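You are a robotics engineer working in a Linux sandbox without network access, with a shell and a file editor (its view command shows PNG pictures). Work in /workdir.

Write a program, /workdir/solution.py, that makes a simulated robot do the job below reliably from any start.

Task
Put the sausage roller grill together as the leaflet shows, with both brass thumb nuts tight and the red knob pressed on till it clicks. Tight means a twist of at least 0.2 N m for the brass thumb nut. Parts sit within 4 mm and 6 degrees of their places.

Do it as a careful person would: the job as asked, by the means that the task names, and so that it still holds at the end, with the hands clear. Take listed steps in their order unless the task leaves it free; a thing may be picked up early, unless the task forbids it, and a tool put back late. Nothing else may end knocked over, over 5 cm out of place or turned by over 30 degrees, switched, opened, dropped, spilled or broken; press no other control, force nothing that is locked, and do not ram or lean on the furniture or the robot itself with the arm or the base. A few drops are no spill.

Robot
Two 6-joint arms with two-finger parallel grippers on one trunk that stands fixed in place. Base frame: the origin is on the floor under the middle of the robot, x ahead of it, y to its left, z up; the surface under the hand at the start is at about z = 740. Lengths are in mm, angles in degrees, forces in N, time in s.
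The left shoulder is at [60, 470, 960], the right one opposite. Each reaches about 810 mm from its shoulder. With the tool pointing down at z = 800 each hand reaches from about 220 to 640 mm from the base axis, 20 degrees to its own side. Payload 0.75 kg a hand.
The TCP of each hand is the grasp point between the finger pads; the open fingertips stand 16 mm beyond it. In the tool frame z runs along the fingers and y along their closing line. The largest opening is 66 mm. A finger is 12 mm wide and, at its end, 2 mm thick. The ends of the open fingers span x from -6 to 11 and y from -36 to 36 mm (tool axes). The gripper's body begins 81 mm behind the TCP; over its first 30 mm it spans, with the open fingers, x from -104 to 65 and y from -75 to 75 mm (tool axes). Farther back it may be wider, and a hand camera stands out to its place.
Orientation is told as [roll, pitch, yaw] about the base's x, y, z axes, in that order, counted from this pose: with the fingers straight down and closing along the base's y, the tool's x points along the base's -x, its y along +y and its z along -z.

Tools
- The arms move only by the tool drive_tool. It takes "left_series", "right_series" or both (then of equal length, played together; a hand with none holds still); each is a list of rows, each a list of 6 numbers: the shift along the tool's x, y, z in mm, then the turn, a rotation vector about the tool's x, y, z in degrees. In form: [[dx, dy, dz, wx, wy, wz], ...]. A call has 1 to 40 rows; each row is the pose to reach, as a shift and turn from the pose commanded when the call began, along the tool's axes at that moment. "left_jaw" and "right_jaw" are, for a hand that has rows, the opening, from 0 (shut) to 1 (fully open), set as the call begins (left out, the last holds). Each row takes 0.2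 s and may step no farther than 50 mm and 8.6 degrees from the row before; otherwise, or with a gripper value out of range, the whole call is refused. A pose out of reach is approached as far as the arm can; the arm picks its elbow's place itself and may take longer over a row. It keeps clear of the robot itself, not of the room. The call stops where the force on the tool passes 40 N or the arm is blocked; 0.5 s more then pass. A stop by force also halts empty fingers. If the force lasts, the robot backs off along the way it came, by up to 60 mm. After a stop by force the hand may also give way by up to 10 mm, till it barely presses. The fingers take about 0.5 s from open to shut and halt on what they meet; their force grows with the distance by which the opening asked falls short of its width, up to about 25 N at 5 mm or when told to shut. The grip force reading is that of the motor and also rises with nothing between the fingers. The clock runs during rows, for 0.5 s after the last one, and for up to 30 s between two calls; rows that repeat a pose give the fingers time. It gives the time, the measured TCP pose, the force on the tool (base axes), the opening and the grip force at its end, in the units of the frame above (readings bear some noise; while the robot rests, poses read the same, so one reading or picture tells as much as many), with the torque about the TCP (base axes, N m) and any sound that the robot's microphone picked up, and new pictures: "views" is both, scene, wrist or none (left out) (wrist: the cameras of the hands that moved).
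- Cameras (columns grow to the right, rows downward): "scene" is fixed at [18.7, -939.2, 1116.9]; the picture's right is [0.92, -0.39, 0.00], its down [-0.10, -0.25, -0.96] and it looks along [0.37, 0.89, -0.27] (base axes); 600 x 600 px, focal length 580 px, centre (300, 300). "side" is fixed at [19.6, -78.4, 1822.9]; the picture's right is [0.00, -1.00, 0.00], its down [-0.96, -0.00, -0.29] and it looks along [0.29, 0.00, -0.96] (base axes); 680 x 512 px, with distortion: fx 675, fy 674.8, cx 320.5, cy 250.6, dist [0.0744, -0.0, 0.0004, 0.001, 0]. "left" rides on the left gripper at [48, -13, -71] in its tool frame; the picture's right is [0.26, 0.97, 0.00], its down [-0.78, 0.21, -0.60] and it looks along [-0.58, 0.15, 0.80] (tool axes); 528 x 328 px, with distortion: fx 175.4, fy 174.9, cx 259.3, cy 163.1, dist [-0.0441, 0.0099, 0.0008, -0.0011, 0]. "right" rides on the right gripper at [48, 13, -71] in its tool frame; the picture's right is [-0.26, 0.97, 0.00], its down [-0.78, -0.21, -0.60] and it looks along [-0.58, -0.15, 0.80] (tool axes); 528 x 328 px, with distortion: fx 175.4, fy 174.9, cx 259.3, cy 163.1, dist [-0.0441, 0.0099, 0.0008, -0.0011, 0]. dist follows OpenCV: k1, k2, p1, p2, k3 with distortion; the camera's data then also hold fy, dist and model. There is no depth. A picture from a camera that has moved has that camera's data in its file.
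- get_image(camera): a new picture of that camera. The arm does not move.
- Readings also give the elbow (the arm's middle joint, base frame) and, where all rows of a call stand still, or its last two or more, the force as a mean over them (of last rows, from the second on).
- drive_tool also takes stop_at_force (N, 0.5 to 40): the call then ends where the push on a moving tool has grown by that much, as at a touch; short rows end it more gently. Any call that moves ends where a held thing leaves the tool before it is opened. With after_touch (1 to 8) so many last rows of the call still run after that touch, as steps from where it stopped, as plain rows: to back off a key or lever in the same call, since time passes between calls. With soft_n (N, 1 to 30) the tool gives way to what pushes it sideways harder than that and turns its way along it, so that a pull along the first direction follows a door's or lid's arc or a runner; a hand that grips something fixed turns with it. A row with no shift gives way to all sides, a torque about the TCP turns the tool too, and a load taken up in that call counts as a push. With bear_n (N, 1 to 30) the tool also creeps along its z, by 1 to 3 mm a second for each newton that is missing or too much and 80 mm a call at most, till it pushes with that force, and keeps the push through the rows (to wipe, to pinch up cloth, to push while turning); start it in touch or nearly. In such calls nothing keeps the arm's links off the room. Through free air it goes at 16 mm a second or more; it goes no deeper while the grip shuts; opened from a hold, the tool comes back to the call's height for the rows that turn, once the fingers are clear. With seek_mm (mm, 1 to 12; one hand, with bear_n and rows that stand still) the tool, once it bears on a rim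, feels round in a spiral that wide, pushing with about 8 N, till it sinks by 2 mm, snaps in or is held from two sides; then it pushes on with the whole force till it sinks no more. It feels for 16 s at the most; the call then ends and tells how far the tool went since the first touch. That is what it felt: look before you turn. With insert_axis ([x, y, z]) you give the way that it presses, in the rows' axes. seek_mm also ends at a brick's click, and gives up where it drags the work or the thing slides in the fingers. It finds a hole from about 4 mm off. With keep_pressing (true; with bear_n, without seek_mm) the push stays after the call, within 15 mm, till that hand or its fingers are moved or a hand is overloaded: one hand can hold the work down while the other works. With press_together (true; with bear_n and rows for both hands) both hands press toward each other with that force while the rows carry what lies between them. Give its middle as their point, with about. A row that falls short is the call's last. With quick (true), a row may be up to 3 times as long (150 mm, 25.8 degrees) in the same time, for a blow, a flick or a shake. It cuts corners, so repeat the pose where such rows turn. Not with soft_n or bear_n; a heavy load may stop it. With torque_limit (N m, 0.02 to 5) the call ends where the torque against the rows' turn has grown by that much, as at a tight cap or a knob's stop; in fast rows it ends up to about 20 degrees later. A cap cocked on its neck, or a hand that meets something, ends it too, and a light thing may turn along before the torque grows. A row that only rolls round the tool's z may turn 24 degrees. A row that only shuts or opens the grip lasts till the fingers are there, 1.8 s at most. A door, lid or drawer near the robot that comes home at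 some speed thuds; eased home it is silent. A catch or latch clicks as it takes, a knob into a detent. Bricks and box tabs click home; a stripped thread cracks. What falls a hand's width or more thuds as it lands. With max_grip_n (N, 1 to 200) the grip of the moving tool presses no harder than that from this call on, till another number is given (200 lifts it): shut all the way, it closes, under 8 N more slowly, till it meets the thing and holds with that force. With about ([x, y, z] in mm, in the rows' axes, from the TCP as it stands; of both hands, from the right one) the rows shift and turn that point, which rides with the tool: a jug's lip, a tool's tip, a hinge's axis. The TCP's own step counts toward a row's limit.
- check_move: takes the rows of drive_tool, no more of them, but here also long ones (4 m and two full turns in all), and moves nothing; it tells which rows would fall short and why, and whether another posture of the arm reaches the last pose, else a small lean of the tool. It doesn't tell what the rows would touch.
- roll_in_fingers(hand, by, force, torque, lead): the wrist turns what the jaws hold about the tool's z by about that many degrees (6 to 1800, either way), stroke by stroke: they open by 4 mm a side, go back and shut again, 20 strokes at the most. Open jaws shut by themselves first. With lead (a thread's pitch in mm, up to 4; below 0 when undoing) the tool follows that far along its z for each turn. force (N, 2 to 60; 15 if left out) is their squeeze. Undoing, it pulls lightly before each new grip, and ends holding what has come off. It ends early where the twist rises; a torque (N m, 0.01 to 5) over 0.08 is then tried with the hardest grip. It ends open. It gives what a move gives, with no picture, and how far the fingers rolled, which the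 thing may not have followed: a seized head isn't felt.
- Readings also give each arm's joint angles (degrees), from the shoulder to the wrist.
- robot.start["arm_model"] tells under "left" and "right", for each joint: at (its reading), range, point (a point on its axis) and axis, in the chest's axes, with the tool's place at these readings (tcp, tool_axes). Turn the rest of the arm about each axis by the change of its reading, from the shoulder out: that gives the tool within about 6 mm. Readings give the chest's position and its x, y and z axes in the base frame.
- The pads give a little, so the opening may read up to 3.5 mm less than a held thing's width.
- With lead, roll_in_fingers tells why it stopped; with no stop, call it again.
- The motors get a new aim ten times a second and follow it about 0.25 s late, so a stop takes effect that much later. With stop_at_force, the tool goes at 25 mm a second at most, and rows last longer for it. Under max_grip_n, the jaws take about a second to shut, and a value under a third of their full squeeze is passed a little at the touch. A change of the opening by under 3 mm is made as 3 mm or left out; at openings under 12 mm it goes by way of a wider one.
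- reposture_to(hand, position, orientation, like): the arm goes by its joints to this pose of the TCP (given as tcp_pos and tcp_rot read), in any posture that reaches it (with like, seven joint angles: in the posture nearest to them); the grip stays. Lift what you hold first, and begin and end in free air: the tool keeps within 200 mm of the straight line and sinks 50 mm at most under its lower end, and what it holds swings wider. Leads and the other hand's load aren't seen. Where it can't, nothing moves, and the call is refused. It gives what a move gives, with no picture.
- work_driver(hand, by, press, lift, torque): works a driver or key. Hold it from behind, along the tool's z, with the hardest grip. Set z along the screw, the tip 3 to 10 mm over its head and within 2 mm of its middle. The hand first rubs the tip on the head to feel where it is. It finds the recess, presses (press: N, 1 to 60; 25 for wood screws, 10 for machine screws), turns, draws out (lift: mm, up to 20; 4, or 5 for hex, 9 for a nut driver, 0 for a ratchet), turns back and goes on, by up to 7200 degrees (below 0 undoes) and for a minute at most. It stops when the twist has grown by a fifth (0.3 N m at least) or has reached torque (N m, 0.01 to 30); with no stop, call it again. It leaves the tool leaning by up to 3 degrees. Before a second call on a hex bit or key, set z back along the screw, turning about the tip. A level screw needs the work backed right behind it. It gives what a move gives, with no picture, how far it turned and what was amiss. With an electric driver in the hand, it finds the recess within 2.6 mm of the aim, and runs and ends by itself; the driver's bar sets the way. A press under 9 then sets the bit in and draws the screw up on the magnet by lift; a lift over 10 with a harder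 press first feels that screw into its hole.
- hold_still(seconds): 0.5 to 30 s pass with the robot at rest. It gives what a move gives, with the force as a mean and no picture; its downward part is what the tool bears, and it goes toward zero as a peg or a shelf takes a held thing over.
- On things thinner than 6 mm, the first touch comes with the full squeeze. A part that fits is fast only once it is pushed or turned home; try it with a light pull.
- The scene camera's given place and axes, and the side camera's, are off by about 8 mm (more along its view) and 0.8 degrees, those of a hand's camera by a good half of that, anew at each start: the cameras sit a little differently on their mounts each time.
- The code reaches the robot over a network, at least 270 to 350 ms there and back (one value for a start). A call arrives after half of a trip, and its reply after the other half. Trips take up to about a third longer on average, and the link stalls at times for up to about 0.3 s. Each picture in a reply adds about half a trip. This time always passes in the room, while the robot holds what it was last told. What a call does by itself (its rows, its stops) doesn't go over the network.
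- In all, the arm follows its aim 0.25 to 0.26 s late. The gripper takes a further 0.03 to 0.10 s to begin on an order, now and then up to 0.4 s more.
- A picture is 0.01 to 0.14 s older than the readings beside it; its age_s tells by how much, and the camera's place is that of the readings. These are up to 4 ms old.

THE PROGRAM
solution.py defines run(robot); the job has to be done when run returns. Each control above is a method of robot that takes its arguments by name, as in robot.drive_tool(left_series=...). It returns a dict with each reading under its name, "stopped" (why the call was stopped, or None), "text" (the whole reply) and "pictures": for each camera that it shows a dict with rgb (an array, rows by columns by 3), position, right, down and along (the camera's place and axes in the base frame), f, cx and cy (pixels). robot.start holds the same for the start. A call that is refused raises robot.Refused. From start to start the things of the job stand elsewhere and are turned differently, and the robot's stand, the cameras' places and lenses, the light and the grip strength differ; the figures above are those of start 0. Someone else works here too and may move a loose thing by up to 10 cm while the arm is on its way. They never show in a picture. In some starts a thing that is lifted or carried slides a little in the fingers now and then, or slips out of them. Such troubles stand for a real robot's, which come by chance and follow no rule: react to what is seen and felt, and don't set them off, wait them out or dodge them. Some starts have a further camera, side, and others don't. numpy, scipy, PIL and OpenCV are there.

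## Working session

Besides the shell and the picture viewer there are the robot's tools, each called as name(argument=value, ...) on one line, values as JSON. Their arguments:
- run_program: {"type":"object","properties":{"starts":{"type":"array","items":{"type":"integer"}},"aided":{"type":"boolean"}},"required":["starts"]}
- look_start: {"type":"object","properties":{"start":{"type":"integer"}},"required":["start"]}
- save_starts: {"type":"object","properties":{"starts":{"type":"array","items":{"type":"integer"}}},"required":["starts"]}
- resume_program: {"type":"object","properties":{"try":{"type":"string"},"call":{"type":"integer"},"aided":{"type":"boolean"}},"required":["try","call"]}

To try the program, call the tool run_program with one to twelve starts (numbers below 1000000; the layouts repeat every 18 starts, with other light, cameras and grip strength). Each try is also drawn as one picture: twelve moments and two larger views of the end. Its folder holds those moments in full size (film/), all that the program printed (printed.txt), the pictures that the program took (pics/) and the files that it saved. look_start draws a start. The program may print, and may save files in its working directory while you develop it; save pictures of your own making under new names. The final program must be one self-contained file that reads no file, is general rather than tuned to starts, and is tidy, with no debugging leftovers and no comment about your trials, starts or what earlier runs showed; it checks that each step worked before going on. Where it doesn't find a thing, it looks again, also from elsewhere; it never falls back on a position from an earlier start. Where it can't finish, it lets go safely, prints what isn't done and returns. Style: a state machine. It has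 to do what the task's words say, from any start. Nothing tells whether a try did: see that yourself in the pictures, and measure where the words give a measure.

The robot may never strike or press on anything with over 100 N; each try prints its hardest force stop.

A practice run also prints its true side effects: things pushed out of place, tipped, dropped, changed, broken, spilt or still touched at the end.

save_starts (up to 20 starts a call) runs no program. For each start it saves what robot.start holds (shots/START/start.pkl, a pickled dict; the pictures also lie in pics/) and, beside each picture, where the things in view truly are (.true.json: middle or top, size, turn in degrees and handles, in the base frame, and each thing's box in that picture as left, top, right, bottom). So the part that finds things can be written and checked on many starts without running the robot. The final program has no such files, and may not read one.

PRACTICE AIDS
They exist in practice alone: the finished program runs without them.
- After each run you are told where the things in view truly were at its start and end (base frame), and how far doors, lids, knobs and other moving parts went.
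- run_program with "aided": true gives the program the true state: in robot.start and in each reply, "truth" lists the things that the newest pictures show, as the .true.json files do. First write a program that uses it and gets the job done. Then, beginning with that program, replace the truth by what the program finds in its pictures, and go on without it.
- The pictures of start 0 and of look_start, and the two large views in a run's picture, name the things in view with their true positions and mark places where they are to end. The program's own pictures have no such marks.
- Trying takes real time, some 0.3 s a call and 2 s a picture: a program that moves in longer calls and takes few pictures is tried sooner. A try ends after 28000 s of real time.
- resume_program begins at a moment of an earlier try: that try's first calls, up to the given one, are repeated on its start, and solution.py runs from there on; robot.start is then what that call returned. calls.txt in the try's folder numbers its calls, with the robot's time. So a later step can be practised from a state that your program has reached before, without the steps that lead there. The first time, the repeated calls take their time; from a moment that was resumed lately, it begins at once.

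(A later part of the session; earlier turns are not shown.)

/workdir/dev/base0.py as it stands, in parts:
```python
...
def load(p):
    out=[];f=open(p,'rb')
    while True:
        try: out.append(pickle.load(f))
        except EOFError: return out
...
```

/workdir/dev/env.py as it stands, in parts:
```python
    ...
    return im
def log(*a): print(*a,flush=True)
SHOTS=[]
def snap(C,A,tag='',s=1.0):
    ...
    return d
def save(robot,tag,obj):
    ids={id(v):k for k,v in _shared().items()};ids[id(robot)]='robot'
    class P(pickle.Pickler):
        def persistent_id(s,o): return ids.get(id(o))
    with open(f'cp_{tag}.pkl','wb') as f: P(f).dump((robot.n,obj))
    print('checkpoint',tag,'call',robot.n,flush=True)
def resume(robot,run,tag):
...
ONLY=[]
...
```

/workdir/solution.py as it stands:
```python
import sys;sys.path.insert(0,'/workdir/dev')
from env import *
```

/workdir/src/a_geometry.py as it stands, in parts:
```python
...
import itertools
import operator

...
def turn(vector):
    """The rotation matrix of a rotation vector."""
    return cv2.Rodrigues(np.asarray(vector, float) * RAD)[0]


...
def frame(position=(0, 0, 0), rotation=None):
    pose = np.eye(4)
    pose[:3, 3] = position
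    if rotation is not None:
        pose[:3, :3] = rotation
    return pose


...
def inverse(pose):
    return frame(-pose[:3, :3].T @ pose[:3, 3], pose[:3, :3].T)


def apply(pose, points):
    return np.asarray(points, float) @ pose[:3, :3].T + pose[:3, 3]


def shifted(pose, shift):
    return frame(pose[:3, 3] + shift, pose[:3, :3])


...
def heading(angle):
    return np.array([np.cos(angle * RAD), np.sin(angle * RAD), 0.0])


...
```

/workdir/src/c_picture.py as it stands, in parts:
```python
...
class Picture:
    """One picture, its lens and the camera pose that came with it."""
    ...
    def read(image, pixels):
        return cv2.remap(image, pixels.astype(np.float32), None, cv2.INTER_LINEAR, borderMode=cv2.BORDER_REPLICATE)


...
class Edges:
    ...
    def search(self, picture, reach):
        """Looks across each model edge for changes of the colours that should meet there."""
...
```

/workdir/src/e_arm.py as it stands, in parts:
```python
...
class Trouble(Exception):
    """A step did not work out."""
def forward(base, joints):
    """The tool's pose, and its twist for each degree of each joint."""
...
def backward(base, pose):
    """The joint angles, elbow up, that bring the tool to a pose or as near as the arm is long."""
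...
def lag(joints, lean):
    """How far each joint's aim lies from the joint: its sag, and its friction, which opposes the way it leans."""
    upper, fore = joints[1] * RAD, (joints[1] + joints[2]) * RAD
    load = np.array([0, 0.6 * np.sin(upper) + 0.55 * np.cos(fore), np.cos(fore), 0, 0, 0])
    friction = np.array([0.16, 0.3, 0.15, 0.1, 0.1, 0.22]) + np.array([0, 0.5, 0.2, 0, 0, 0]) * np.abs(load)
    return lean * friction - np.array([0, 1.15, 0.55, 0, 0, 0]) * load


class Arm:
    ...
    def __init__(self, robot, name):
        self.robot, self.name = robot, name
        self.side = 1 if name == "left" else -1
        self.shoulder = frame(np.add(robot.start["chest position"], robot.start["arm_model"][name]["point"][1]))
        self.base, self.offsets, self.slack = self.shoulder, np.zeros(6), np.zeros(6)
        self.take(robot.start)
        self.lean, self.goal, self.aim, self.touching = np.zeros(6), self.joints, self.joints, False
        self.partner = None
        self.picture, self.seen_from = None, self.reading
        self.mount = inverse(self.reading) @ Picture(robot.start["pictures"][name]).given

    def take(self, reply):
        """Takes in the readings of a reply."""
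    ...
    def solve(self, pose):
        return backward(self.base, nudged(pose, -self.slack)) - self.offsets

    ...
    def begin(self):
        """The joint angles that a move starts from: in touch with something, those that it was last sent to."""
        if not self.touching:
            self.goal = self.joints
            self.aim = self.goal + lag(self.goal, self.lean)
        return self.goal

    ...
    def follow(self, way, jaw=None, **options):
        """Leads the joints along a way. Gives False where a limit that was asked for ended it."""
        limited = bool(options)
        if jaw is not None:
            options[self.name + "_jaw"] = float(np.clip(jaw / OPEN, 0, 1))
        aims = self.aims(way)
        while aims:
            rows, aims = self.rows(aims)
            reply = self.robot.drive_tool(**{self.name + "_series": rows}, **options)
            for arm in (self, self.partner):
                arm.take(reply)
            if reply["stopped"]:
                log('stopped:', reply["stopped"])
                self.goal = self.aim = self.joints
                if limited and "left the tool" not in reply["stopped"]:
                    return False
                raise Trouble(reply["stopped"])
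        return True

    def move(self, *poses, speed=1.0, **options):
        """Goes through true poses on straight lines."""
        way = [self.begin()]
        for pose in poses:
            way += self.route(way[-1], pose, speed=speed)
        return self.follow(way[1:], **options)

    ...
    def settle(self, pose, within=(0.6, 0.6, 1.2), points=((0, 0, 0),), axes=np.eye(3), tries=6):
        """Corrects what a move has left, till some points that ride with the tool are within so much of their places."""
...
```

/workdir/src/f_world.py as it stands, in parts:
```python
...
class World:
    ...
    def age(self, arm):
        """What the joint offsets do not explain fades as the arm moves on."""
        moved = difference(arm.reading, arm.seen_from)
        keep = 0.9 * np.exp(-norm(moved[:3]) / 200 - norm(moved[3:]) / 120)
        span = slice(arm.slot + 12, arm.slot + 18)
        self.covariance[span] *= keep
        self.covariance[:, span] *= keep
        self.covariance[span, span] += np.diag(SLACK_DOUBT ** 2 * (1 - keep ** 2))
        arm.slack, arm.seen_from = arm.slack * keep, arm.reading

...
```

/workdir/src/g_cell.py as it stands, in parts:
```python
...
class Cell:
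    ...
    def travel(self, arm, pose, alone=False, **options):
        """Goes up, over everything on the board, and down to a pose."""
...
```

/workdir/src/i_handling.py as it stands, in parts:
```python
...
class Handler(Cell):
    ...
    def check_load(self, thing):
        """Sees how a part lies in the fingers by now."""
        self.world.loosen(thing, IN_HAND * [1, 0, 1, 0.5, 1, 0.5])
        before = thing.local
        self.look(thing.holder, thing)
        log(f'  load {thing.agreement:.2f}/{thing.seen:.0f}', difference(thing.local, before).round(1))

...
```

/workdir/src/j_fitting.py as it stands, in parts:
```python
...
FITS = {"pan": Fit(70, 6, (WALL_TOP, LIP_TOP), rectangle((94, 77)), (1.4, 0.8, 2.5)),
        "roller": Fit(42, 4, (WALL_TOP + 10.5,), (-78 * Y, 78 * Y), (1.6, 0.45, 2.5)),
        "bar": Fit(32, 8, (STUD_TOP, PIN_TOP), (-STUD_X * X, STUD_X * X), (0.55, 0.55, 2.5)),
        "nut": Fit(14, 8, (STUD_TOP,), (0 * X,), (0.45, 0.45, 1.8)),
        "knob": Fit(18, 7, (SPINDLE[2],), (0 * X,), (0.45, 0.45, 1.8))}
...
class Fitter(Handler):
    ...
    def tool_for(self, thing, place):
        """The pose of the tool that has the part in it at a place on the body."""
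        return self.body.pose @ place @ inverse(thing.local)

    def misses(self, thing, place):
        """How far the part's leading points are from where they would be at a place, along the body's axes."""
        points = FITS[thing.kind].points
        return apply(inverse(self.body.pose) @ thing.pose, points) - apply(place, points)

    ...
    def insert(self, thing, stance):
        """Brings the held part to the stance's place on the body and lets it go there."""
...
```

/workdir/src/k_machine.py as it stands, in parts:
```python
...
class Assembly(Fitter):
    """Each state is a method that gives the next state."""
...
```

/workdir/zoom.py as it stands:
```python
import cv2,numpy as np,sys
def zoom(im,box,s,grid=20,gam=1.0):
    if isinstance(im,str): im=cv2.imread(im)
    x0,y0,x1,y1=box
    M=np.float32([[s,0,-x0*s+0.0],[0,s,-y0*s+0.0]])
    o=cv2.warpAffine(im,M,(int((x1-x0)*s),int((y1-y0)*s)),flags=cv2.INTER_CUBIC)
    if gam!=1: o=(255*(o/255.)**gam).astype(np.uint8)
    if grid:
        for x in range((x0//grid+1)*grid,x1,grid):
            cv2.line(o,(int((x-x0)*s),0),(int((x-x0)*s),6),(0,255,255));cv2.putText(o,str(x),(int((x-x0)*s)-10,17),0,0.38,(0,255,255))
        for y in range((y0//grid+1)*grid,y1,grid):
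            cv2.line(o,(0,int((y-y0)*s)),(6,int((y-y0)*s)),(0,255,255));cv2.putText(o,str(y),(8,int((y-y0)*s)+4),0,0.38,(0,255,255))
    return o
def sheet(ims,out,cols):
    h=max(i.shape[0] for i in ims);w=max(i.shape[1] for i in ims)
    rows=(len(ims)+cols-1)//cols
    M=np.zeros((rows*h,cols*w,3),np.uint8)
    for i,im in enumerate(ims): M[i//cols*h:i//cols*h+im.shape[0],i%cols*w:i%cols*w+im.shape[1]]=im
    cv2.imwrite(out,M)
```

```bash
cd /workdir; python3 - <<'EOF'
p='dev/env.py';s=open(p).read()
s=s.replace("def log(*a): print(*a,flush=True)","def log(*a):\n    with open('log.txt' if '/runs/' in os.getcwd() else '/dev/stdout','a') as f: print(*a,file=f)")
s=s.replace("    print('checkpoint',tag,'call',robot.n,flush=True)","    log('checkpoint',tag,'call',robot.n)")
open(p,'w').write(s)
EOF
grep -v "checkpoint\|== choose\|== check\|  load" runs/022*/printed.txt | cut -c1-150 | head -135; du -sh runs/022*; df -h /workdir | tail -1
```

```text
== take_stock [] 0.0
== fetch the pan 71.9
plan [('r', 0, [-105.0, 3.0, 20.0]), ('r', 0, [-105.0, 3.0, 20.0])]
  at standoff 0.58/132 [-0.1  0.2  0.2  0.   0.1  0.2]
  gripped pan 26.6 [-0.4 -0.6 -0.8  0.1  0.1 -0.1]
== fit the pan 86.4
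  steer [[0.8, -0.3, -0.1], [0.8, 0.2, -0.7], [0.4, 0.2, -0.9], [0.4, -0.3, -0.3]] 0.69/91 0.65/98
  lowered [[-0.5, 0.7, -5.5], [-0.5, -0.3, -5.1], [0.4, -0.3, -4.2], [0.4, 0.7, -4.6]] [1.2 0.9 1.2]
  steer [[-1.2, 0.9, -1.0], [-1.2, 0.3, -1.1], [-0.7, 0.3, -0.8], [-0.7, 0.9, -0.7]] 0.69/89 0.72/129
  steer [[-0.6, 0.0, -0.1], [-0.6, -0.0, -0.7], [-0.6, -0.0, -0.4], [-0.6, 0.0, 0.2]] 0.69/89 0.72/127
  lowered [[-0.5, -0.3, -8.3], [-0.5, 0.0, -8.6], [-0.8, 0.0, -9.2], [-0.8, -0.3, -8.9]] [1.2 0.4 1.2]
  down [[-0.1, -0.1, 1.1], [-0.1, 0.2, 1.2], [-0.3, 0.2, 1.0], [-0.3, -0.1, 0.9]] [0.3 0.6 9.6]
  released [[1.3, 1.1, -0.1], [1.2, 2.5, 0.5], [0.1, 2.5, 0.6], [0.1, 1.1, 0.0]] 0.77/88
== fasten the pan 123.6
  checked [-0.8  1.8  0.3] 0.77/88
== fetch roller 1 123.6
plan [('l', 20, [-0.0, -16.0, 9.0]), ('l', 48, [-0.0, -16.0, 9.0]), ('r', 46, [-0.0, -15.0, 9.0]), ('r', 14, [-0.0, -15.0, 9.0])]
  at standoff 0.73/114 [ 1.  -0.2  0.2  0.  -0.1 -0. ]
  gripped roller 24.1 [ 0.  -2.2  0.2 -0.1 -0.2  0.4]
  gripped roller 24.1 [ 0.5  0.4  0.8 -0.2 -0.2 -0.2]
== fit roller 1 181.2
  steer [[0.4, 0.2, 1.4], [1.2, 0.2, 0.7]] 0.63/61 0.74/78
  lowered [[1.1, 0.6, -5.9], [-0.0, 0.6, -5.6]] [1.9 1.5 2. ]
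  down [[-0.8, 0.8, 0.4], [-0.5, 0.8, 1.3]] [1.5 0.5 0.9]
  released [[-0.7, 1.0, -0.8], [-1.0, 1.0, 0.4]] 0.78/29
== fasten roller 1 200.7
  checked [-0.8  1.  -0.2] 0.78/29
== fetch roller 2 200.7
plan [('l', 30, [0.0, -8.0, 8.0]), ('l', 41, [0.0, -8.0, 8.0])]
  at standoff 0.61/124 [-0.5  0.2 -0.   0.   0.  -0.2]
  gripped roller 24.1 [-0.4  0.1  1.1  0.2 -0.1  0.3]
== fit roller 2 221.2
  steer [[-0.3, -0.7, 0.1], [-1.5, -0.7, 0.6]] 0.49/64 0.66/96
  steer [[-0.2, 0.1, -0.0], [-0.1, 0.1, 0.2]] 0.50/66 0.67/98
  lowered [[-0.9, -0.3, -8.6], [-0.3, -0.3, -8.4]] [ 0.  -0.7  1.9]
  down [[0.6, 0.1, -0.2], [0.5, 0.1, 0.1]] [ 0.  -0.7  0.9]
  released [[-0.2, 0.4, -0.9], [-0.5, 0.4, 0.1]] 0.63/31
== fasten roller 2 241.3
  checked [-0.3  0.4 -0.4] 0.63/31
== fetch roller 3 241.3
plan [('l', 20, [0.0, 1.0, 11.0]), ('l', 36, [0.0, 1.0, 11.0])]
  at standoff 0.68/95 [ 0.2 -0.2 -0.  -0.   0.   0. ]
  gripped roller 24.1 [ 0.2  0.5  0.4 -0.1 -0.1  0.5]
== fit roller 3 259.7
  steer [[-1.4, -0.7, 1.2], [-0.1, -0.7, 1.5]] 0.47/40 0.40/11
  steer [[1.7, 0.1, 2.0], [0.6, 0.1, 1.1]] 0.46/42 0.59/14
  steer [[1.3, -3.6, 6.3], [-0.5, -3.6, 4.1]] 0.46/42 0.50/12
  steer [[2.0, 1.1, -0.2], [2.7, 1.1, 0.6]] 0.38/42 0.49/15
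  lowered [[-0.5, -1.4, -7.9], [-2.0, -1.4, -7.8]] [ 2.  -0.8  1.9]
  down [[0.6, -0.1, 0.5], [0.8, -0.1, 0.5]] [ 2.3 -3.6  3.1]
  released [[0.0, -0.1, 0.0], [-0.1, -0.1, 0.3]] 0.64/27
== fasten roller 3 305.9
  checked [-0.  -0.1  0.2] 0.64/27
== fetch roller 4 305.9
plan [('l', 22, [0.0, -6.0, 9.0]), ('l', 28, [0.0, -6.0, 9.0])]
  at standoff 0.64/116 [ 1.4  0.1 -0.1 -0.  -0.  -0.1]
  gripped roller 24.1 [ 0.1  0.1 -0.3  0.1  0.  -0.1]
== fit roller 4 321.2
  steer [[1.1, 0.5, 0.5], [0.8, 0.5, 1.0]] 0.56/70 0.60/66
  steer [[0.4, 1.4, -1.0], [-0.2, 1.4, -1.3]] 0.60/69 0.59/59
  steer [[0.2, 0.2, 0.2], [-0.3, 0.2, 0.1]] 0.58/69 0.62/64
  lowered [[-0.1, -0.1, -7.8], [0.3, -0.0, -4.1]] [ 2.3 -2.5  2.5]
  down [[0.3, 0.1, 2.2], [1.3, 0.1, 3.1]] [-13.8  22.2   5.2]
  released [[-1.5, -1.5, 1.3], [-1.3, -1.5, 2.1]] 0.64/32
== fasten roller 4 353.6
  checked [-1.4 -1.5  1.7] 0.64/32
== fetch roller 5 353.6
plan [('l', 22, [0.0, -6.0, 9.0]), ('l', 28, [0.0, -6.0, 9.0])]
  at standoff 0.75/118 [-0.6  0.4  0.1  0.   0.   0. ]
  gripped roller 24.1 [-0.3  0.4 -0.9  0.  -0.2  0.1]
== fit roller 5 370.4
  steer [[0.0, -0.4, -1.0], [0.3, -0.4, -1.5]] 0.58/67 0.69/77
  lowered [[0.8, -0.2, -9.5], [1.1, -0.2, -9.4]] [ 0.6 -2.8  1.8]
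  down [[0.7, -0.9, 1.1], [0.4, -0.9, 0.5]] [-2.   0.6  3.8]
  released [[-0.1, -0.7, -1.1], [0.1, -0.7, -0.7]] 0.64/32
== fasten roller 5 386.5
  checked [ 0.  -0.7 -0.9] 0.64/32
== fetch bar 1 386.5
plan [('r', 0, [3.0, 0.0, 18.0]), ('r', 0, [3.0, 0.0, 18.0])]
  at standoff 0.76/168 [ 0.  -0.2  0.  -0.   0.  -0. ]
  gripped bar 14.8 [-1.1 -0.7  0.7 -0.4  0.2  0.2]
== fit bar 1 401.8
  steer [[-1.6, -0.6, -1.3], [-1.6, 0.6, -3.1]] 0.81/168 0.73/93
  steer [[0.1, -0.2, -0.1], [0.1, 0.3, -0.2]] 0.81/169 0.72/102
  lowered [[1.2, -0.0, -0.3], [1.1, 1.3, -5.0]] [ 2.3  1.  10.1]
  steer [[0.7, 1.9, -0.1], [0.7, 0.9, -0.3]] 0.77/165 0.76/101
  steer [[0.5, -0.6, -0.8], [0.5, 0.9, -0.9]] 0.74/165 0.74/107
  steer [[0.2, 0.0, 0.4], [0.2, 0.4, -0.3]] 0.77/165 0.73/108
  lowered [[0.8, 1.2, -9.3], [0.8, 0.2, -7.7]] [1.8 0.6 2.2]
  steer [[0.2, 0.3, -0.6], [0.2, 0.6, 0.4]] 0.77/164 0.76/85
  steer [[-0.4, -0.7, -0.7], [-0.4, 0.2, -1.7]] 0.75/164 0.72/88
  steer [[1.4, -0.7, 0.2], [1.4, 0.0, 0.6]] 0.75/164 0.75/88
  steer [[0.0, 0.7, 0.7], [0.0, -1.1, 0.4]] 0.78/163 0.72/93
  lowered [[0.8, -0.5, -7.8], [0.8, 0.8, -7.3]] [2.  1.4 3.1]
  down [[1.3, 1.4, 0.9], [1.3, 1.1, 2.1]] [ 4.2  1.9 12. ]
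  released [[-0.4, 1.2, 0.3], [-0.4, 0.6, -0.0]] 0.74/111
== fasten bar 1 494.4
  checked [-0.4  0.9  0.1] 0.74/111
== fetch bar 2 494.4
plan [('r', 20, [27.0, 0.0, 17.0]), ('r', 20, [27.0, 0.0, 17.0])]
  at standoff 0.76/165 [ 0.5  0.5  0.1  0.  -0.  -0.1]
  gripped bar 14.8 [-0.5 -0.6 -0.2  0.1 -0.2  0.5]
== fit bar 2 509.7
  steer [[0.4, -0.7, 1.0], [0.4, -0.6, 0.9]] 0.73/198 0.71/9
  steer [[0.2, 0.6, 4.5], [0.2, 0.5, 4.1]] 0.72/198 0.75/34
  steer [[-0.1, -0.3, -1.3], [-0.1, 0.1, -0.2]] 0.66/198 0.77/9
  lowered [[0.9, 0.5, -1.7], [0.9, 2.0, -1.8]] [ 3.7  6.1 13.5]
  steer [[-0.3, -0.1, 1.4], [-0.3, 0.0, 1.4]] 0.68/201 0.74/11
  lowered [[-0.3, 0.4, -1.7], [-0.2, 1.6, -3.3]] [-2.1  0.6  8.9]
  steer [[-0.4, -0.6, -2.3], [-0.4, -0.1, -2.6]] 0.63/200 0.78/8
  steer [[0.2, -0.8, -1.7], [0.2, -0.8, -2.2]] 0.69/199 0.77/10
  steer [[0.4, 0.1, 1.2], [0.4, -0.5, 0.6]] 0.68/199 0.82/16
  lowered [[1.4, 1.1, -0.4], [1.4, 1.5, -1.7]] [-6.2 -8.2  6.1]
  steer [[-0.9, -1.8, -3.3], [-0.9, -1.3, -1.7]] 0.71/200 0.66/12
  steer [[-1.0, -1.9, -7.3], [-0.9, -1.4, -5.3]] 0.72/200 0.64/7
  steer [[2.1, 0.8, 5.5], [2.1, -0.0, 3.7]] 0.69/201 0.69/14
  steer [[0.2, -0.1, -0.7], [0.2, 0.0, -1.0]] 0.73/200 0.80/10
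  lowered [[-1.6, -0.5, -13.5], [-1.6, -0.5, -12.2]] [4.5 5.6 1.8]
  steer [[-0.2, -0.4, -0.2], [-0.2, 0.1, -1.0]] 0.72/202 0.68/2
  lowered [[-0.4, -0.4, -7.5], [-0.4, 1.1, -7.8]] [-6.1 -6.9  3.3]
  down [[-0.3, 1.1, 2.5], [-0.3, 0.7, 1.6]] [-2.1 -0.3  5.1]
  released [[2.8, -0.4, 2.7], [2.8, 0.1, 2.2]] 0.74/169
== fasten bar 2 628.2
  checked [ 2.8 -0.2  2.5] 0.74/169
== fetch nut 1 628.2
plan [('r', 0, [0.0, 0.0, 20.0]), ('r', 0, [0.0, 0.0, 20.0])]
  at standoff 0.74/43 [-0.5  0.5 -0.  -0.  -0.  -0. ]
  gripped nut 25.5 [ 0.   0.3 -0.   0.  -0.1 -0.6]
== fit nut 1 643.1
  steer [[1.4, 1.3, 0.5]] 0.64/59 0.62/159
  steer [[-0.2, -0.2, -0.4]] 0.63/58 0.64/162
  lowered [[0.5, -0.1, -5.0]] [0.9 1.3 3.2]
  down [[0.5, -0.1, 0.5]] [0.9 1.3 3.2]
  released [[0.1, 0.1, -2.8]] 0.68/42
== fasten nut 1 667.8
506M	runs/022_start33
/dev/vda        252G  2.9G   79G   4% /
```

```bash
cd /workdir; grep -v "checkpoint\|== choose\|== check\|  load" runs/022*/printed.txt | cut -c1-150 | sed -n '136,200p'; du -sh runs/022*/*| sort -h | tail -4; python3 - <<'EOF'
import sys;sys.path.insert(0,'dev')
from base0 import load
import re
L=load('runs/022_start33/log.pkl')
for i,(n,k,r) in enumerate(L):
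    m=re.search('heard.*',r.get('text',''))
    if m: print(i,r['t'],m.group(0))
EOF
```

```text
strokes right 0.0 204 -126
  stroke h 5.4 0.71 w 25.2 25.2 to -126 [-0.2  0.3 -0.9] [0.9 0.4 3.8] [-0.22  0.17  0.03]
  stroke h 4.4 0.73 w 25.2 25.2 to -126 [-0.4  0.2 -0.8] [ 0.1 -0.7  3.4] [-0.03  0.1   0.02]
  stroke h 3.6 0.70 w 25.2 25.2 to -126 [-0.7 -0.4 -1.6] [-1.4  0.6  4.2] [-0.02 -0.17  0.04]
  stroke h 2.6 0.70 w 25.2 25.2 to -126 [-0.2  0.1 -1. ] [-0.2  0.   3.4] [-0.05 -0.13  0.02]
  stroke h 1.8 0.68 w 25.2 25.2 to -125 [-0.2  0.1 -0.6] [0.6 0.3 7.8] [-0.24  0.03  0.12]
  stroke h 0.8 0.71 w 25.2 25.2 to -126 [-0.6 -0.2 -0.6] [-0.7 -0.2  6.2] [-0.05  0.   -0.01]
stopped: stopped in row 26 (right hand): the torque grew by the amount asked; the commanded pose is now the measured one
  stroke h 0.1 0.71 w 25.2 25.2 to 7 [-1.4 -0.7 -1.5] [-1.8 -0.6 -0.9] [-0.1  -0.11 -0.21]
    tighten 1 [-1.6 -0.6 -1.3 -0.3  0.2  2.5] [  4.5   1.5 -11.6] [0.1  0.35 0.18] 0.16
    tighten 2 [-1.5 -0.6 -1.2 -0.3  0.2  3. ] [  2.6   0.6 -13.2] [0.01 0.24 0.23] 0.21
    tighten 3 [-1.5 -0.6 -1.2 -0.2  0.1  3.4] [  3.5   1.3 -13.8] [0.03 0.27 0.25] 0.23
    tighten 4 [-1.4 -0.5 -1.1 -0.2  0.1  3.5] [  2.9   1.5 -13.6] [0.03 0.22 0.28] 0.26
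    tighten 5 [-1.3 -0.5 -1.  -0.2  0.   4.1] [  3.3  -0.1 -13.4] [0.07 0.12 0.37] 0.36
  checked [-0.1  0.  -0.3] 0.68/41
== fetch nut 2 863.0
plan [('r', 5, [-1.0, 0.0, 20.0]), ('r', 5, [-1.0, 0.0, 20.0])]
  at standoff 0.65/42 [-0.1 -0.  -0.   0.   0.  -0. ]
  gripped nut 25.5 [-0.2 -0.9 -0.7  0.1 -0.3  0.2]
== fit nut 2 879.3
  steer [[0.3, 0.9, -0.9]] 0.61/58 0.61/77
  steer [[0.5, -0.1, -0.2]] 0.60/56 0.59/76
  steer [[-0.4, 0.1, -0.3]] 0.62/56 0.62/74
  lowered [[-0.1, -0.1, -5.5]] [0.8 0.5 2.3]
  down [[-0.1, -0.1, 0.0]] [0.8 0.5 2.3]
  released [[-0.3, -0.4, -1.6]] 0.68/43
== fasten nut 2 907.5
strokes left 0.0 108 -222
  stroke h 5.1 0.54 w 25.5 25.5 to -222 [-0.3  0.5 -2. ] [-3.3  7.3  0.9] [-0.2  -0.05  0.03]
  stroke h 3.9 0.58 w 25.5 25.9 to -222 [-1.3  0.8 -1.6] [-0.4 -0.7  6.7] [0.16 0.25 0.05]
  stroke h 2.8 0.53 w 25.5 25.5 to -222 [-0.5  0.4 -2.8] [-7.1  7.8  1.1] [ 0.02 -0.22  0.  ]
  stroke h 1.8 0.57 w 25.5 25.5 to -222 [-0.8  0.6 -2.4] [-3.   3.4  7.3] [-0.03 -0.15  0.01]
  stroke h 0.9 0.52 w 25.5 25.5 to -222 [ 1.8 -1.5  2.2] [ 3.6 -6.8  5.3] [0.08 0.21 0.07]
stopped: stopped in row 6 (left hand): the torque grew by the amount asked; the commanded pose is now the measured one
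  stroke h 0.2 0.53 w 25.5 25.2 to -213 [ 1.  -0.9 -2. ] [-4.4  5.3 -0.5] [ 0.08 -0.2  -0.07]
    tighten 1 [ 0.8 -0.8 -1.5 -0.2 -0.1  0.6] [ -4.7   7.  -20.3] [-0.18 -0.19  0.  ] 0.02
    tighten 2 [ 0.9 -0.8 -1.4 -0.2 -0.2  0.9] [ -0.4   0.  -17.1] [ 0.   -0.1   0.04] 0.04
    tighten 3 [ 0.9 -0.9 -1.4 -0.2 -0.2  0.8] [ -0.5   0.6 -18. ] [-0.12 -0.14  0.05] 0.06
    tighten 4 [ 0.9 -0.9 -1.4 -0.1 -0.2  1. ] [  8.8 -13.2 -12. ] [0.25 0.08 0.06] 0.04
    tighten 5 [ 0.6 -0.7 -0.5 -0.1 -0.1  0.7] [  5.7  -9.8 -13.4] [0.23 0.05 0.08] 0.06
    tighten 6 [ 0.6 -0.7 -0.5 -0.1 -0.1  0.6] [  7.1 -12.  -13.4] [0.24 0.06 0.06] 0.04
    tighten 7 [ 0.5 -0.7 -0.5 -0.1 -0.2  2.8] [  7.7 -12.7 -12.8] [0.19 0.09 0.05] 0.04
    tighten 8 [ 0.5 -0.7 -0.4  0.  -0.6  5.5] [  9.2 -13.9  -9.9] [-0.02  0.12  0.06] 0.06
    tighten 9 [ 0.5 -0.8 -0.5  0.  -0.6  8.3] [ 14.2 -19.3  -4.5] [0.15 0.23 0.08] 0.06
    tighten 10 [ 0.4 -0.8 -0.4  0.  -1.2 11. ] [ 14.5 -20.4  -4.3] [0.02 0.32 0.08] 0.07
    tighten 11 [ 0.4 -0.8 -0.5 -0.  -1.7 13.7] [ 15.7 -21.1  -5.6] [0.01 0.36 0.08] 0.07
    tighten 12 [ 0.3 -0.8 -0.4 -0.1 -2.3 16.6] [ 15.5 -21.8  -6.5] [-0.04  0.33  0.04] 0.03
  checked [0.  0.1 0.1] 0.73/44
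== fetch the knob 1106.0
plan [('r', 0, [1.0, 0.0, 23.0]), ('r', 0, [1.0, 0.0, 23.0])]
  at standoff 0.80/52 [-1.2  0.6 -0.  -0.  -0.  -0. ]
  gripped knob 34.8 [ 1.   0.2 -0.2  0.  -0.3  0.4]
== fit the knob 1126.1
  steer [[-1.0, -0.4, -0.3]] 0.79/68 0.65/260
  steer [[-0.4, -0.1, 0.1]] 0.79/68 0.66/253
  lowered [[0.0, 0.2, -8.9]] [0.5 0.6 3.7]
  down [[0.1, 0.3, -0.4]] [-7.4 -4.8  2.9]
  released [[0.3, 0.2, -1.0]] 0.84/51
== fasten the knob 1157.9
poke right 0.0 [ 4.   0.  40.5]
  pressed [ 0.5  0.6 -0.7  0.7 -0.9  0.2] [-3.1 -2.9 17.8] []
  checked [ 0.3  0.3 -0.3] 0.74/42
== withdraw [] 1170.7
19M	runs/022_start33/cp_thepan.pkl
19M	runs/022_start33/cp_thepanin.pkl
35M	runs/022_start33/pics
80M	runs/022_start33/log.pkl
663 1170.7 heard: snap
```

```bash
cd /workdir; ls -l --time-style=full-iso runs/022*/ | awk '{print $7,$9}' | sort | sed -n '2,40p' | cut -c1-8,19- | tr '\n' ';'; ls runs/022*/pics | wc -l; tail -12 runs/022*/calls.txt; python3 - <<'EOF'
import sys;sys.path.insert(0,'dev')
from base0 import load
L=load('runs/022_start33/log.pkl')
for i in range(659,665): n,k,r=L[i];print(i,n,{a:b for a,b in k.items() if 'series' not in a},r.get('t'),r.get('right_tcp_pos'),r.get('right_contact_force'),[l for l in r['text'].split('\n') if not l.strip().startswith(('left','right','t:','chest'))])
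EOF
```

```text
00:00:00 calls.txt;00:00:00 film.png;12:49:13 solution.py;12:50:45 cp_thepan.pkl;12:52:13 cp_thepanin.pkl;12:52:13 cp_roller1.pkl;12:54:08 cp_roller1in.pkl;12:54:08 cp_roller2.pkl;12:55:08 cp_roller2in.pkl;12:55:08 cp_roller3.pkl;12:56:41 cp_roller3in.pkl;12:56:41 cp_roller4.pkl;12:57:58 cp_roller4in.pkl;12:57:58 cp_roller5.pkl;12:58:52 cp_roller5in.pkl;12:58:52 cp_bar1.pkl;13:01:52 cp_bar1in.pkl;13:01:52 cp_bar2.pkl;13:05:38 cp_bar2in.pkl;13:05:38 cp_nut1.pkl;13:06:36 cp_nut1in.pkl;13:11:35 cp_nut2.pkl;13:12:32 cp_nut2in.pkl;13:17:23 cp_theknob.pkl;13:18:33 cp_theknobin.pkl;13:18:51 pics;13:18:51 printed.txt;13:18:54 log.pkl;13:19:42 film;312
654 1156.5 s drive_tool
655 1157.9 s drive_tool
656 1158.3 s get_image
657 1162.4 s drive_tool
658 1162.8 s get_image
659 1165.1 s drive_tool
660 1166.4 s drive_tool
661 1167.6 s drive_tool
662 1169.1 s drive_tool
663 1170.7 s drive_tool
664 1171.1 s get_image
665 1174.3 s drive_tool
659 drive_tool {} 1165.1 [428.2, -204.8, 858.0] [1.5, -0.5, 5.0] []
660 drive_tool {} 1166.4 [428.1, -204.9, 858.1] [7.7, 4.3, -2.8] []
661 drive_tool {} 1167.6 [426.8, -205.3, 858.2] [8.0, 6.0, -2.5] []
662 drive_tool {'bear_n': 24, 'insert_axis': [-0.01745240643728351, -0.10624788680346711, 0.9941865016481293], 'right_jaw': 0.0} 1169.1 [427.5, -204.9, 857.5] [-3.1, -2.9, 17.8] []
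663 drive_tool {} 1170.7 [425.0, -205.8, 883.8] [0.0, 0.1, -5.2] ['heard: snap']
664 get_image {'camera': 'right'} None None None ['taken']
```

```bash
cd /workdir; for d in runs/00[4-9]* runs/01[0-5]*; do echo $d $(stat -c %y $d/solution.py | cut -c12-19) $(stat -c %y $d/log.pkl 2>/dev/null| cut -c12-19) $(stat -c %y $d/film | cut -c12-19) $(tail -1 $d/calls.txt); done; nproc; ps aux --sort=-%cpu | head -5
```

```text
runs/004_start5 10:23:33 10:25:16 10:25:33 35 97.8 s drive_tool
runs/005_start1 10:30:00 10:31:55 10:32:04 52 112.2 s drive_tool
runs/005_start15 10:29:58 10:31:52 10:32:02 52 116.0 s drive_tool
runs/005_start23 10:29:57 10:31:55 10:32:06 52 116.7 s drive_tool
runs/005_start6 10:29:58 10:31:55 10:32:05 52 116.8 s drive_tool
runs/006_start6 10:41:26 10:44:46 10:45:02 169 215.8 s drive_tool
runs/007_start15 10:50:40 10:53:39 140 204.0 s drive_tool
runs/007_start6 10:50:38 10:53:38 140 206.4 s drive_tool
runs/008_start6 10:54:32 10:58:44 127 308.7 s drive_tool
runs/009_start15 10:59:35 11:02:36 135 238.2 s drive_tool
runs/010_start0 11:04:27 11:04:43 11:04:51 6 14.6 s drive_tool
runs/010_start10 11:04:53 11:05:08 11:05:14 6 14.9 s drive_tool
runs/010_start13 11:04:53 11:05:07 11:05:14 6 15.1 s drive_tool
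runs/010_start17 11:04:25 11:04:42 11:04:49 6 14.7 s drive_tool
runs/010_start2 11:04:29 11:04:47 11:04:54 6 14.2 s drive_tool
runs/010_start7 11:04:29 11:04:47 11:04:54 6 14.8 s drive_tool
runs/011_start0 11:07:49 11:08:06 11:08:12 6 13.2 s drive_tool
runs/011_start10 11:07:45 11:08:02 11:08:09 6 13.9 s drive_tool
runs/011_start17 11:07:44 11:07:59 11:08:07 6 13.2 s drive_tool
runs/011_start7 11:07:45 11:08:02 11:08:08 6 13.9 s drive_tool
runs/012_start0 11:16:58 11:17:33 11:17:41 24 33.5 s get_image
runs/012_start11 11:17:00 11:17:38 11:17:46 24 33.5 s get_image
runs/012_start16 11:16:58 11:17:38 11:17:45 24 37.4 s get_image
runs/012_start3 11:16:56 11:17:35 11:17:43 24 35.5 s get_image
runs/012_start4 11:17:24 11:18:01 11:18:09 24 35.4 s get_image
runs/013_start6 11:21:16 11:23:30 11:23:47 48 85.5 s drive_tool
runs/014_start6 11:24:48 11:27:14 11:27:31 57 96.0 s drive_tool
runs/015_start16 11:36:01 11:36:17 11:36:27 7 13.8 s get_image
2
USER       PID %CPU %MEM    VSZ   RSS TTY      STAT START   TIME COMMAND
agent     3845  6.6  0.0   5724  2984 ?        S    13:22   0:00 bash /dev/fd/3
root         1  0.2  0.3  65404 13180 ?        S<Ll 10:13   0:27 /process_api --firecracker-init --addr 0.0.0.0:2024 --max-ws-buffer-size 32768 --block-local-connections --log-vsock-port 5002 --control-vsock-port 5001 --listen-vsock-port 2024 --tcp-readiness-only --auth-required
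root      1216  0.1  0.0      0     0 ?        I    10:28   0:19 [kdamond.0]
```

```bash
cd /workdir/dev; cat fr.py plot.py; cat > t11.py <<'EOF'
from env import *
# commanded joints (by accumulating rows) against reached joints
def track(run,h):
    L=load(glob.glob(f'/workdir/runs/{run}*/log.pkl')[0])
    class R: start=L[0][2]
    A=Arm(R,h);cmd=A.reading.copy();out=[]
    for i,(n,k,r) in enumerate(L[1:],1):
        if n!='drive_tool': continue
        q0=A.joints;c0=backward(A.shoulder,cmd);A.take(r)
        if h+'_series' in k:
            row=np.array(k[h+'_series'][-1]);cmd=cmd@frame(row[:3],turn(row[3:]))
            if r['stopped'] or 'bear_n' in k: break
            Jm=forward(A.shoulder,A.joints)[1].copy();Jm[:3]/=RAD*1000
            tau=Jm.T@np.r_[A.force,A.torque]
            out.append(np.r_[i,len(k[h+'_series']),c0,backward(A.shoulder,cmd),q0,A.joints,tau,A.opening])
    return np.array(out)
if __name__=='__main__':
    D=track('022','right');np.save('../tmp/trR.npy',D);print(D.shape)
    for d in D:
        if int(sys.argv[1])<=d[0]<=int(sys.argv[2]):
            c0,c1,q0,q1,tau=d[2:32].reshape(5,6)
            f=lambda v:' '.join(f'{x:5.2f}' for x in v)
            print(int(d[0]),int(d[1]),'|dc',f(c1-c0),'|dq',f(q1-q0),'|lag',f(c1-q1),'|tau',f(tau[:3]))
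    print(q1)
EOF
export OMP_NUM_THREADS=1 OPENBLAS_NUM_THREADS=1; grep -n "50[0-9]\.\|57[0-9]\." ../runs/022*/calls.txt | head -3;  python3 t11.py 318 362
```

```text
from kin import *
def ik(c,T,q):
    q=q.copy()
    for _ in range(30):
        P,A,K=c(q);J=np.c_[np.cross(A,K[:3,3]-P)*RAD,A].T;e=difference(T,K)
        q+=np.clip(np.linalg.solve(J.T@J+1e-3*np.eye(6),J.T@e),-10,10)
    return q
def replay(path,h):
    L=load(path);c=Chain(L[0][2],h);cmd=read_pose(L[0][2],h);prev=None;out=[]
    for n,k,r in L[1:]:
        if n=='reposture_to' and k['hand']==h:
            cmd=frame(k['position'],Rotation.from_euler('xyz',k['orientation'],degrees=True).as_matrix()@DOWN)
        elif h+'_series' in k:
            row=np.array(k[h+'_series'][-1]);cmd=cmd@frame(row[:3],turn(row[3:]))
        else: continue
        q=np.array(r[h+'_joint angles'])[c.real];q=ik(c,read_pose(r,h),q);qc=ik(c,cmd,q)
        out.append((n,k,r,cmd,q,qc))
    return out
if __name__=='__main__':
    prev=None
    for n,k,r,cmd,q,qc in replay(sys.argv[1],'right'):
        print(n[:3],q.round().astype(int),'mv',''.join('+' if x>.05 else '-' if x<-.05 else '0' for x in (q-prev if prev is not None else q*0)),qc-q,difference(read_pose(r,'right'),cmd)[:3].round(1),r['right_contact_force'],r['stopped'] or '');prev=q
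import numpy as np,cv2
def plot(series,w=420,h=260,title=''):
    im=np.full((h,w,3),255,np.uint8);A=np.concatenate([np.c_[x,y] for x,y in series]);lo,hi=A.min(0),A.max(0);hi=np.maximum(hi,lo+1e-6)
    f=lambda x,y:np.c_[40+(np.array(x)-lo[0])/(hi[0]-lo[0])*(w-50),h-20-(np.array(y)-lo[1])/(hi[1]-lo[1])*(h-40)].astype(int)
    for (x,y),c in zip(series,[(200,0,0),(0,0,220),(0,150,0),(0,140,200),(150,0,150),(0,0,0)]*3):
        p=f(x,y);cv2.polylines(im,[p],False,c,1,cv2.LINE_AA)
        for q in p: cv2.circle(im,tuple(q),2,c,-1)
    for t,p in ((f'{lo[1]:.2f}',(0,h-20)),(f'{hi[1]:.2f}',(0,24)),(f'{lo[0]:.2f}',(35,h-5)),(f'{hi[0]:.2f}',(w-50,h-5)),(title,(120,12))): cv2.putText(im,t,p,0,.4,(0,0,0))
    return im
316:316 500.2 s get_image
317:317 501.9 s drive_tool
318:318 502.2 s get_image
(282, 33)
319 3 |dc -0.20  0.21  2.14 -0.04 -2.32 -0.72 |dq -0.27  0.28  2.23 -0.01 -2.47 -0.55 |lag -0.29  0.00  0.59 -0.90 -0.27 -0.13 |tau  0.13 -1.37 -1.19
320 2 |dc  0.42 -1.78  0.03  0.01  0.02 -0.00 |dq  0.03 -0.09  0.22 -0.08 -0.21 -0.26 |lag  0.10 -1.69  0.39 -0.80 -0.04  0.13 |tau  0.08 -0.78 -3.50
321 2 |dc  0.08 -0.18 -0.01  0.00  0.00 -0.00 |dq -0.00 -0.19  0.10  0.01 -0.01 -0.01 |lag  0.18 -1.68  0.29 -0.81 -0.03  0.14 |tau -0.62  0.02 -3.33
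322 4 |dc  0.00  0.00  0.00  0.00  0.00  0.00 |dq  0.01 -0.10  0.14  0.03 -0.02 -0.19 |lag  0.18 -1.58  0.15 -0.84 -0.01  0.33 |tau -0.31 -2.60 -4.49
323 3 |dc  0.05 -3.03 -0.99  0.02  3.56 -0.10 |dq  0.10 -2.98 -0.41 -0.03  3.41 -0.00 |lag  0.12 -1.64 -0.44 -0.79  0.14  0.23 |tau  0.00  1.03 -0.72
325 33 |dc 60.54  1.78 -28.82 -12.81 -3.50 -118.61 |dq 60.83  1.69 -30.31 -13.65 -2.64 -118.59 |lag -0.16 -1.55  1.05  0.05 -0.73  0.21 |tau  0.42 -0.14 -1.37
327 4 |dc  0.01 -0.61  6.28 -1.03 -5.77  1.47 |dq -0.09  0.02  5.73 -0.79 -5.50  1.43 |lag -0.06 -2.17  1.60 -0.19 -0.99  0.25 |tau  0.73 -1.49 -4.16
328 2 |dc  0.00 -0.54  0.31  0.00  0.01 -0.00 |dq -0.03 -0.24  0.04 -0.12  0.02  0.05 |lag -0.03 -2.47  1.87 -0.07 -1.00  0.20 |tau  0.54 -1.08 -3.86
329 2 |dc  0.11 -0.49  0.72 -0.12 -0.38 -0.00 |dq -0.01 -0.51  0.78 -0.21 -0.16  0.08 |lag  0.09 -2.46  1.81  0.02 -1.22  0.12 |tau  0.52 -0.91 -3.94
330 2 |dc  0.12 -0.00  0.00  0.29 -0.25 -0.51 |dq  0.03 -0.24  0.57 -0.04 -0.63 -0.11 |lag  0.18 -2.22  1.25  0.34 -0.83 -0.29 |tau  0.08 -1.16 -4.08
331 2 |dc  0.11 -0.02 -0.76  0.00 -0.02  0.00 |dq  0.16 -0.05 -0.15  0.19 -0.06 -0.11 |lag  0.13 -2.19  0.63  0.16 -0.79 -0.17 |tau  0.42  0.91 -1.30
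332 2 |dc -0.40  1.94 -0.39 -0.27  0.62  0.60 |dq -0.08  0.05 -0.05 -0.07  0.27  0.24 |lag -0.19 -0.30  0.29 -0.04 -0.43  0.19 |tau -0.76  1.24  2.80
334 2 |dc  0.38  0.15 -0.11  0.00 -0.01  0.00 |dq  0.08  0.01 -0.28 -0.15  0.11  0.25 |lag  0.11 -0.17  0.46  0.12 -0.55 -0.06 |tau -0.88  0.65  2.14
335 2 |dc  0.00  0.36 -0.27  0.27  0.26 -0.74 |dq  0.05  0.08  0.02 -0.03 -0.01 -0.41 |lag  0.06  0.12  0.17  0.42 -0.29 -0.39 |tau -0.94  0.34  1.78
336 2 |dc -0.35  0.29 -0.29  0.10  0.27  0.55 |dq -0.00  0.85 -0.87  0.22  0.75  0.26 |lag -0.29 -0.44  0.76  0.30 -0.77 -0.10 |tau -0.07  2.61  4.25
337 2 |dc -0.04 -2.20  1.20 -0.30 -0.64 -0.61 |dq -0.15 -0.25  0.31 -0.12 -0.21 -0.60 |lag -0.18 -2.39  1.64  0.11 -1.20 -0.11 |tau -0.25 -0.52 -3.36
338 2 |dc  0.43 -0.30  0.25  0.00 -0.27  0.88 |dq  0.09 -0.28  0.37  0.02 -0.35  0.67 |lag  0.16 -2.41  1.52  0.09 -1.11  0.10 |tau -0.40  0.79 -1.69
339 2 |dc -0.00 -0.03 -0.76  0.00  0.26 -0.66 |dq -0.01 -0.34 -0.38  0.02  0.19 -0.25 |lag  0.17 -2.10  1.15  0.07 -1.05 -0.31 |tau  0.06  2.59  1.89
341 2 |dc  0.01  2.08 -0.02 -0.01  0.00  0.00 |dq  0.06  0.10  0.77 -0.07 -0.95 -0.08 |lag  0.12 -0.11  0.36  0.13 -0.10 -0.23 |tau  0.14 -1.28 -1.73
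342 2 |dc -0.00  0.36 -0.84 -0.12  1.05  0.59 |dq -0.00  0.42 -0.70  0.01  1.15  0.07 |lag  0.12 -0.18  0.22 -0.00 -0.20  0.29 |tau -0.12  0.32  1.07
343 2 |dc -0.36 -0.00 -0.28 -0.01 -0.00  0.00 |dq -0.01  0.01 -0.23 -0.09  0.15  0.35 |lag -0.23 -0.19  0.17  0.08 -0.35 -0.06 |tau -1.02  2.30  4.00
344 2 |dc -0.01 -1.72  0.70 -0.04 -0.40 -0.72 |dq -0.00  0.07  0.08 -0.14 -0.27 -0.44 |lag -0.24 -1.98  0.79  0.19 -0.48 -0.35 |tau  0.77 -0.89 -4.18
345 2 |dc  0.36 -0.16  0.05  0.01 -0.00 -0.00 |dq  0.12 -0.13 -0.11 -0.16  0.31 -0.19 |lag  0.00 -2.02  0.95  0.35 -0.79 -0.16 |tau  0.31  1.67  0.71
346 2 |dc -0.42  0.00  0.09  0.45 -0.27  0.79 |dq -0.29  0.02  0.01  0.75 -0.26  0.27 |lag -0.13 -2.04  1.03  0.05 -0.81  0.36 |tau -0.11  2.80  1.61
348 5 |dc  0.49  2.05  1.65 -0.80 -1.86  0.64 |dq  0.33  0.12  0.89 -1.05 -1.40  1.15 |lag  0.03 -0.11  1.79  0.29 -1.27 -0.15 |tau  0.40 -8.22 -5.61
350 1 |dc  0.01 -2.14 -0.84 -0.04  1.01 -1.14 |dq -0.03 -0.12  0.10 -0.08  0.40 -0.88 |lag  0.08 -2.13  0.85  0.33 -0.66 -0.41 |tau  0.05  2.68  1.56
351 2 |dc  0.06 -0.30 -0.31  0.00  0.43  0.62 |dq  0.02 -0.09 -0.77 -0.02  0.93 -0.14 |lag  0.12 -2.34  1.31  0.36 -1.16  0.34 |tau -0.42  2.88  1.67
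352 2 |dc  0.09  1.78 -0.14 -0.00  0.00  0.00 |dq  0.03 -0.02  0.18  0.02 -0.76  0.33 |lag  0.18 -0.54  0.99  0.34 -0.39  0.02 |tau  0.46 -2.09 -2.25
353 2 |dc -0.01 -1.95  1.13  0.01  0.08 -0.02 |dq -0.03 -0.31  0.94  0.05  0.35  0.00 |lag  0.20 -2.17  1.17  0.29 -0.66 -0.01 |tau  1.06 -0.52 -3.80
354 2 |dc  0.06  1.78 -1.32 -0.04 -0.32  0.01 |dq  0.03 -0.05 -0.19  0.20 -0.59 -0.07 |lag  0.23 -0.35  0.05  0.05 -0.39  0.08 |tau -0.63  2.82  3.93
355 2 |dc -0.40 -1.78  0.72  0.00  0.04 -0.01 |dq -0.02 -0.10 -0.02 -0.17  0.21 -0.10 |lag -0.15 -2.02  0.80  0.23 -0.57  0.17 |tau  0.32 -0.35 -3.67
356 2 |dc  0.36  1.93 -1.11 -0.06  0.46  0.16 |dq -0.01 -0.14  0.08  0.06 -0.05  0.26 |lag  0.22  0.05 -0.40  0.10 -0.05  0.07 |tau -0.13  0.83  1.87
358 6 |dc  0.04  0.69  2.04 -0.31 -1.89  0.57 |dq  0.23  0.33  0.92 -0.63 -1.36  1.06 |lag  0.03  0.42  0.72  0.42 -0.58 -0.42 |tau  1.02 -5.13 -2.63
360 1 |dc -0.48  0.38 -2.72  0.67  2.14 -1.62 |dq -0.21  1.20 -2.66  0.74  2.33 -1.18 |lag -0.23 -0.40  0.66  0.35 -0.77 -0.87 |tau -0.72  1.41  3.82
361 2 |dc  0.37 -2.47  1.27 -0.43 -0.55 -0.01 |dq -0.07 -0.55  0.38 -0.25 -0.46 -1.04 |lag  0.21 -2.32  1.54  0.17 -0.86  0.16 |tau  0.75 -1.24 -4.22
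362 2 |dc  0.14 -0.25  0.21  0.00  0.29  1.46 |dq  0.04 -0.40  0.80 -0.06 -0.07  1.20 |lag  0.31 -2.17  0.95  0.24 -0.50  0.42 |tau  0.22 -1.40 -4.35
[  54.25   61.61  -59.72  -11.01   77.66 -123.6 ]
```

```bash
cd /workdir
python3 - <<'EOF'
p='src/e_arm.py';s=open(p).read()
s=s.replace('''                self.goal = self.aim = self.joints
''','''                self.goal, self.aim = self.joints, self.joints + lag(self.joints, self.lean)
''')
s=s.replace('''                arm.take(reply)
            if reply''','''                arm.take(reply)
            self.sounds += re.findall(r"heard: (.*)", reply["text"])
            if reply''')
s=s.replace("        self.partner = None\n","        self.partner, self.sounds = None, []\n")
open(p,'w').write(s)
p='src/f_world.py';s=open(p).read()
s=s.replace("keep = 0.9 * np.exp","keep = 0.96 * np.exp")
open(p,'w').write(s)
p='dev/env.py';s=open(p).read()
s=s.replace('''def save(robot,tag,obj):
''','''def _pic(d): return Picture(d)
_init=Picture.__init__
def _keep(s,d): _init(s,d);s.data=d
Picture.__init__=_keep;Picture.__reduce__=lambda s:(_pic,(s.data,))
def save(robot,tag,obj):
''')
open(p,'w').write(s)
EOF
sed -i 's/^import operator$/import operator\nimport re/' src/a_geometry.py
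grep -A12 "fit bar 1" runs/022*/printed.txt | grep load
cat > solution.py <<'EOF'
import sys;sys.path.insert(0,'/workdir/dev')
from env import *
import env
env.ONLY[:]=['bar 2']
def insert(self,thing,stance):
    arm, fit, place = thing.holder, FITS[thing.kind], stance.place
    save(arm.robot,'held',self)
    rng=np.random.default_rng(1);height=STUD_TOP-place[2,3]
    self.travel(arm, self.tool_for(thing, shifted(place, (height+26) * Z+25*Y)));self.check_load(thing);log('body',self.body.seen)
    arm.move(self.tool_for(thing, shifted(place, (height+26) * Z-25*Y)));self.check_load(thing);log('body',self.body.seen)
    pt=[apply(inverse(place),(-90,WALLS[1],108))];k=int(pt[0][0]>0)
    for trial in range(18):
        mode=trial%3
        if mode==0: off=1.0*heading(rng.uniform(0,360))*(trial>5)
        over=shifted(place,off+(height+3.5)*Z)
        arm.move(self.tool_for(thing,shifted(over,3*Z)),self.tool_for(thing,over),speed=.3)
        n=arm.robot.n
        arm.settle(self.tool_for(thing,over),(.6,.6,2),apply(thing.local,pt),tries=4);m0=self.misses(thing,shifted(place,height*Z))[k];n=arm.robot.n-n
        a=arm.begin();b=arm.solve(self.tool_for(thing,shifted(place,off+(height-8)*Z)))
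        N=(6,24,24)[mode];sh=np.arange(1,N+1)/N;way=a+sh[:,None]*(b-a)
        amp=(0,.6,1.2)[mode]*(.3+.7*sh)*(sh<1);ph=np.arange(N)*np.radians(65)
        way[:,3]+=amp*np.cos(ph);way[:,4]+=amp*np.sin(ph)
        arm.follow(way);self.check_load(thing);m=self.misses(thing,shifted(place,height*Z))
        log('TRIAL',mode,off.round(1),n,m0.round(1),'->',m[k].round(1),m[1-k,2].round(1),arm.force,'IN' if m[k,2]<-3.5 else 'out')
    raise Trouble('done')
Assembly.insert=insert
EOF
```

```text
  load 0.83/167 [-0.  -0.  -0.   0.2 -0.  -0.1]
  load 0.76/166 [-0.2 -0.  -0.4  0.1  2.  -0.2]
  load 0.75/166 [-0.1 -0.   1.6  0.2 -0.4  0.1]
```

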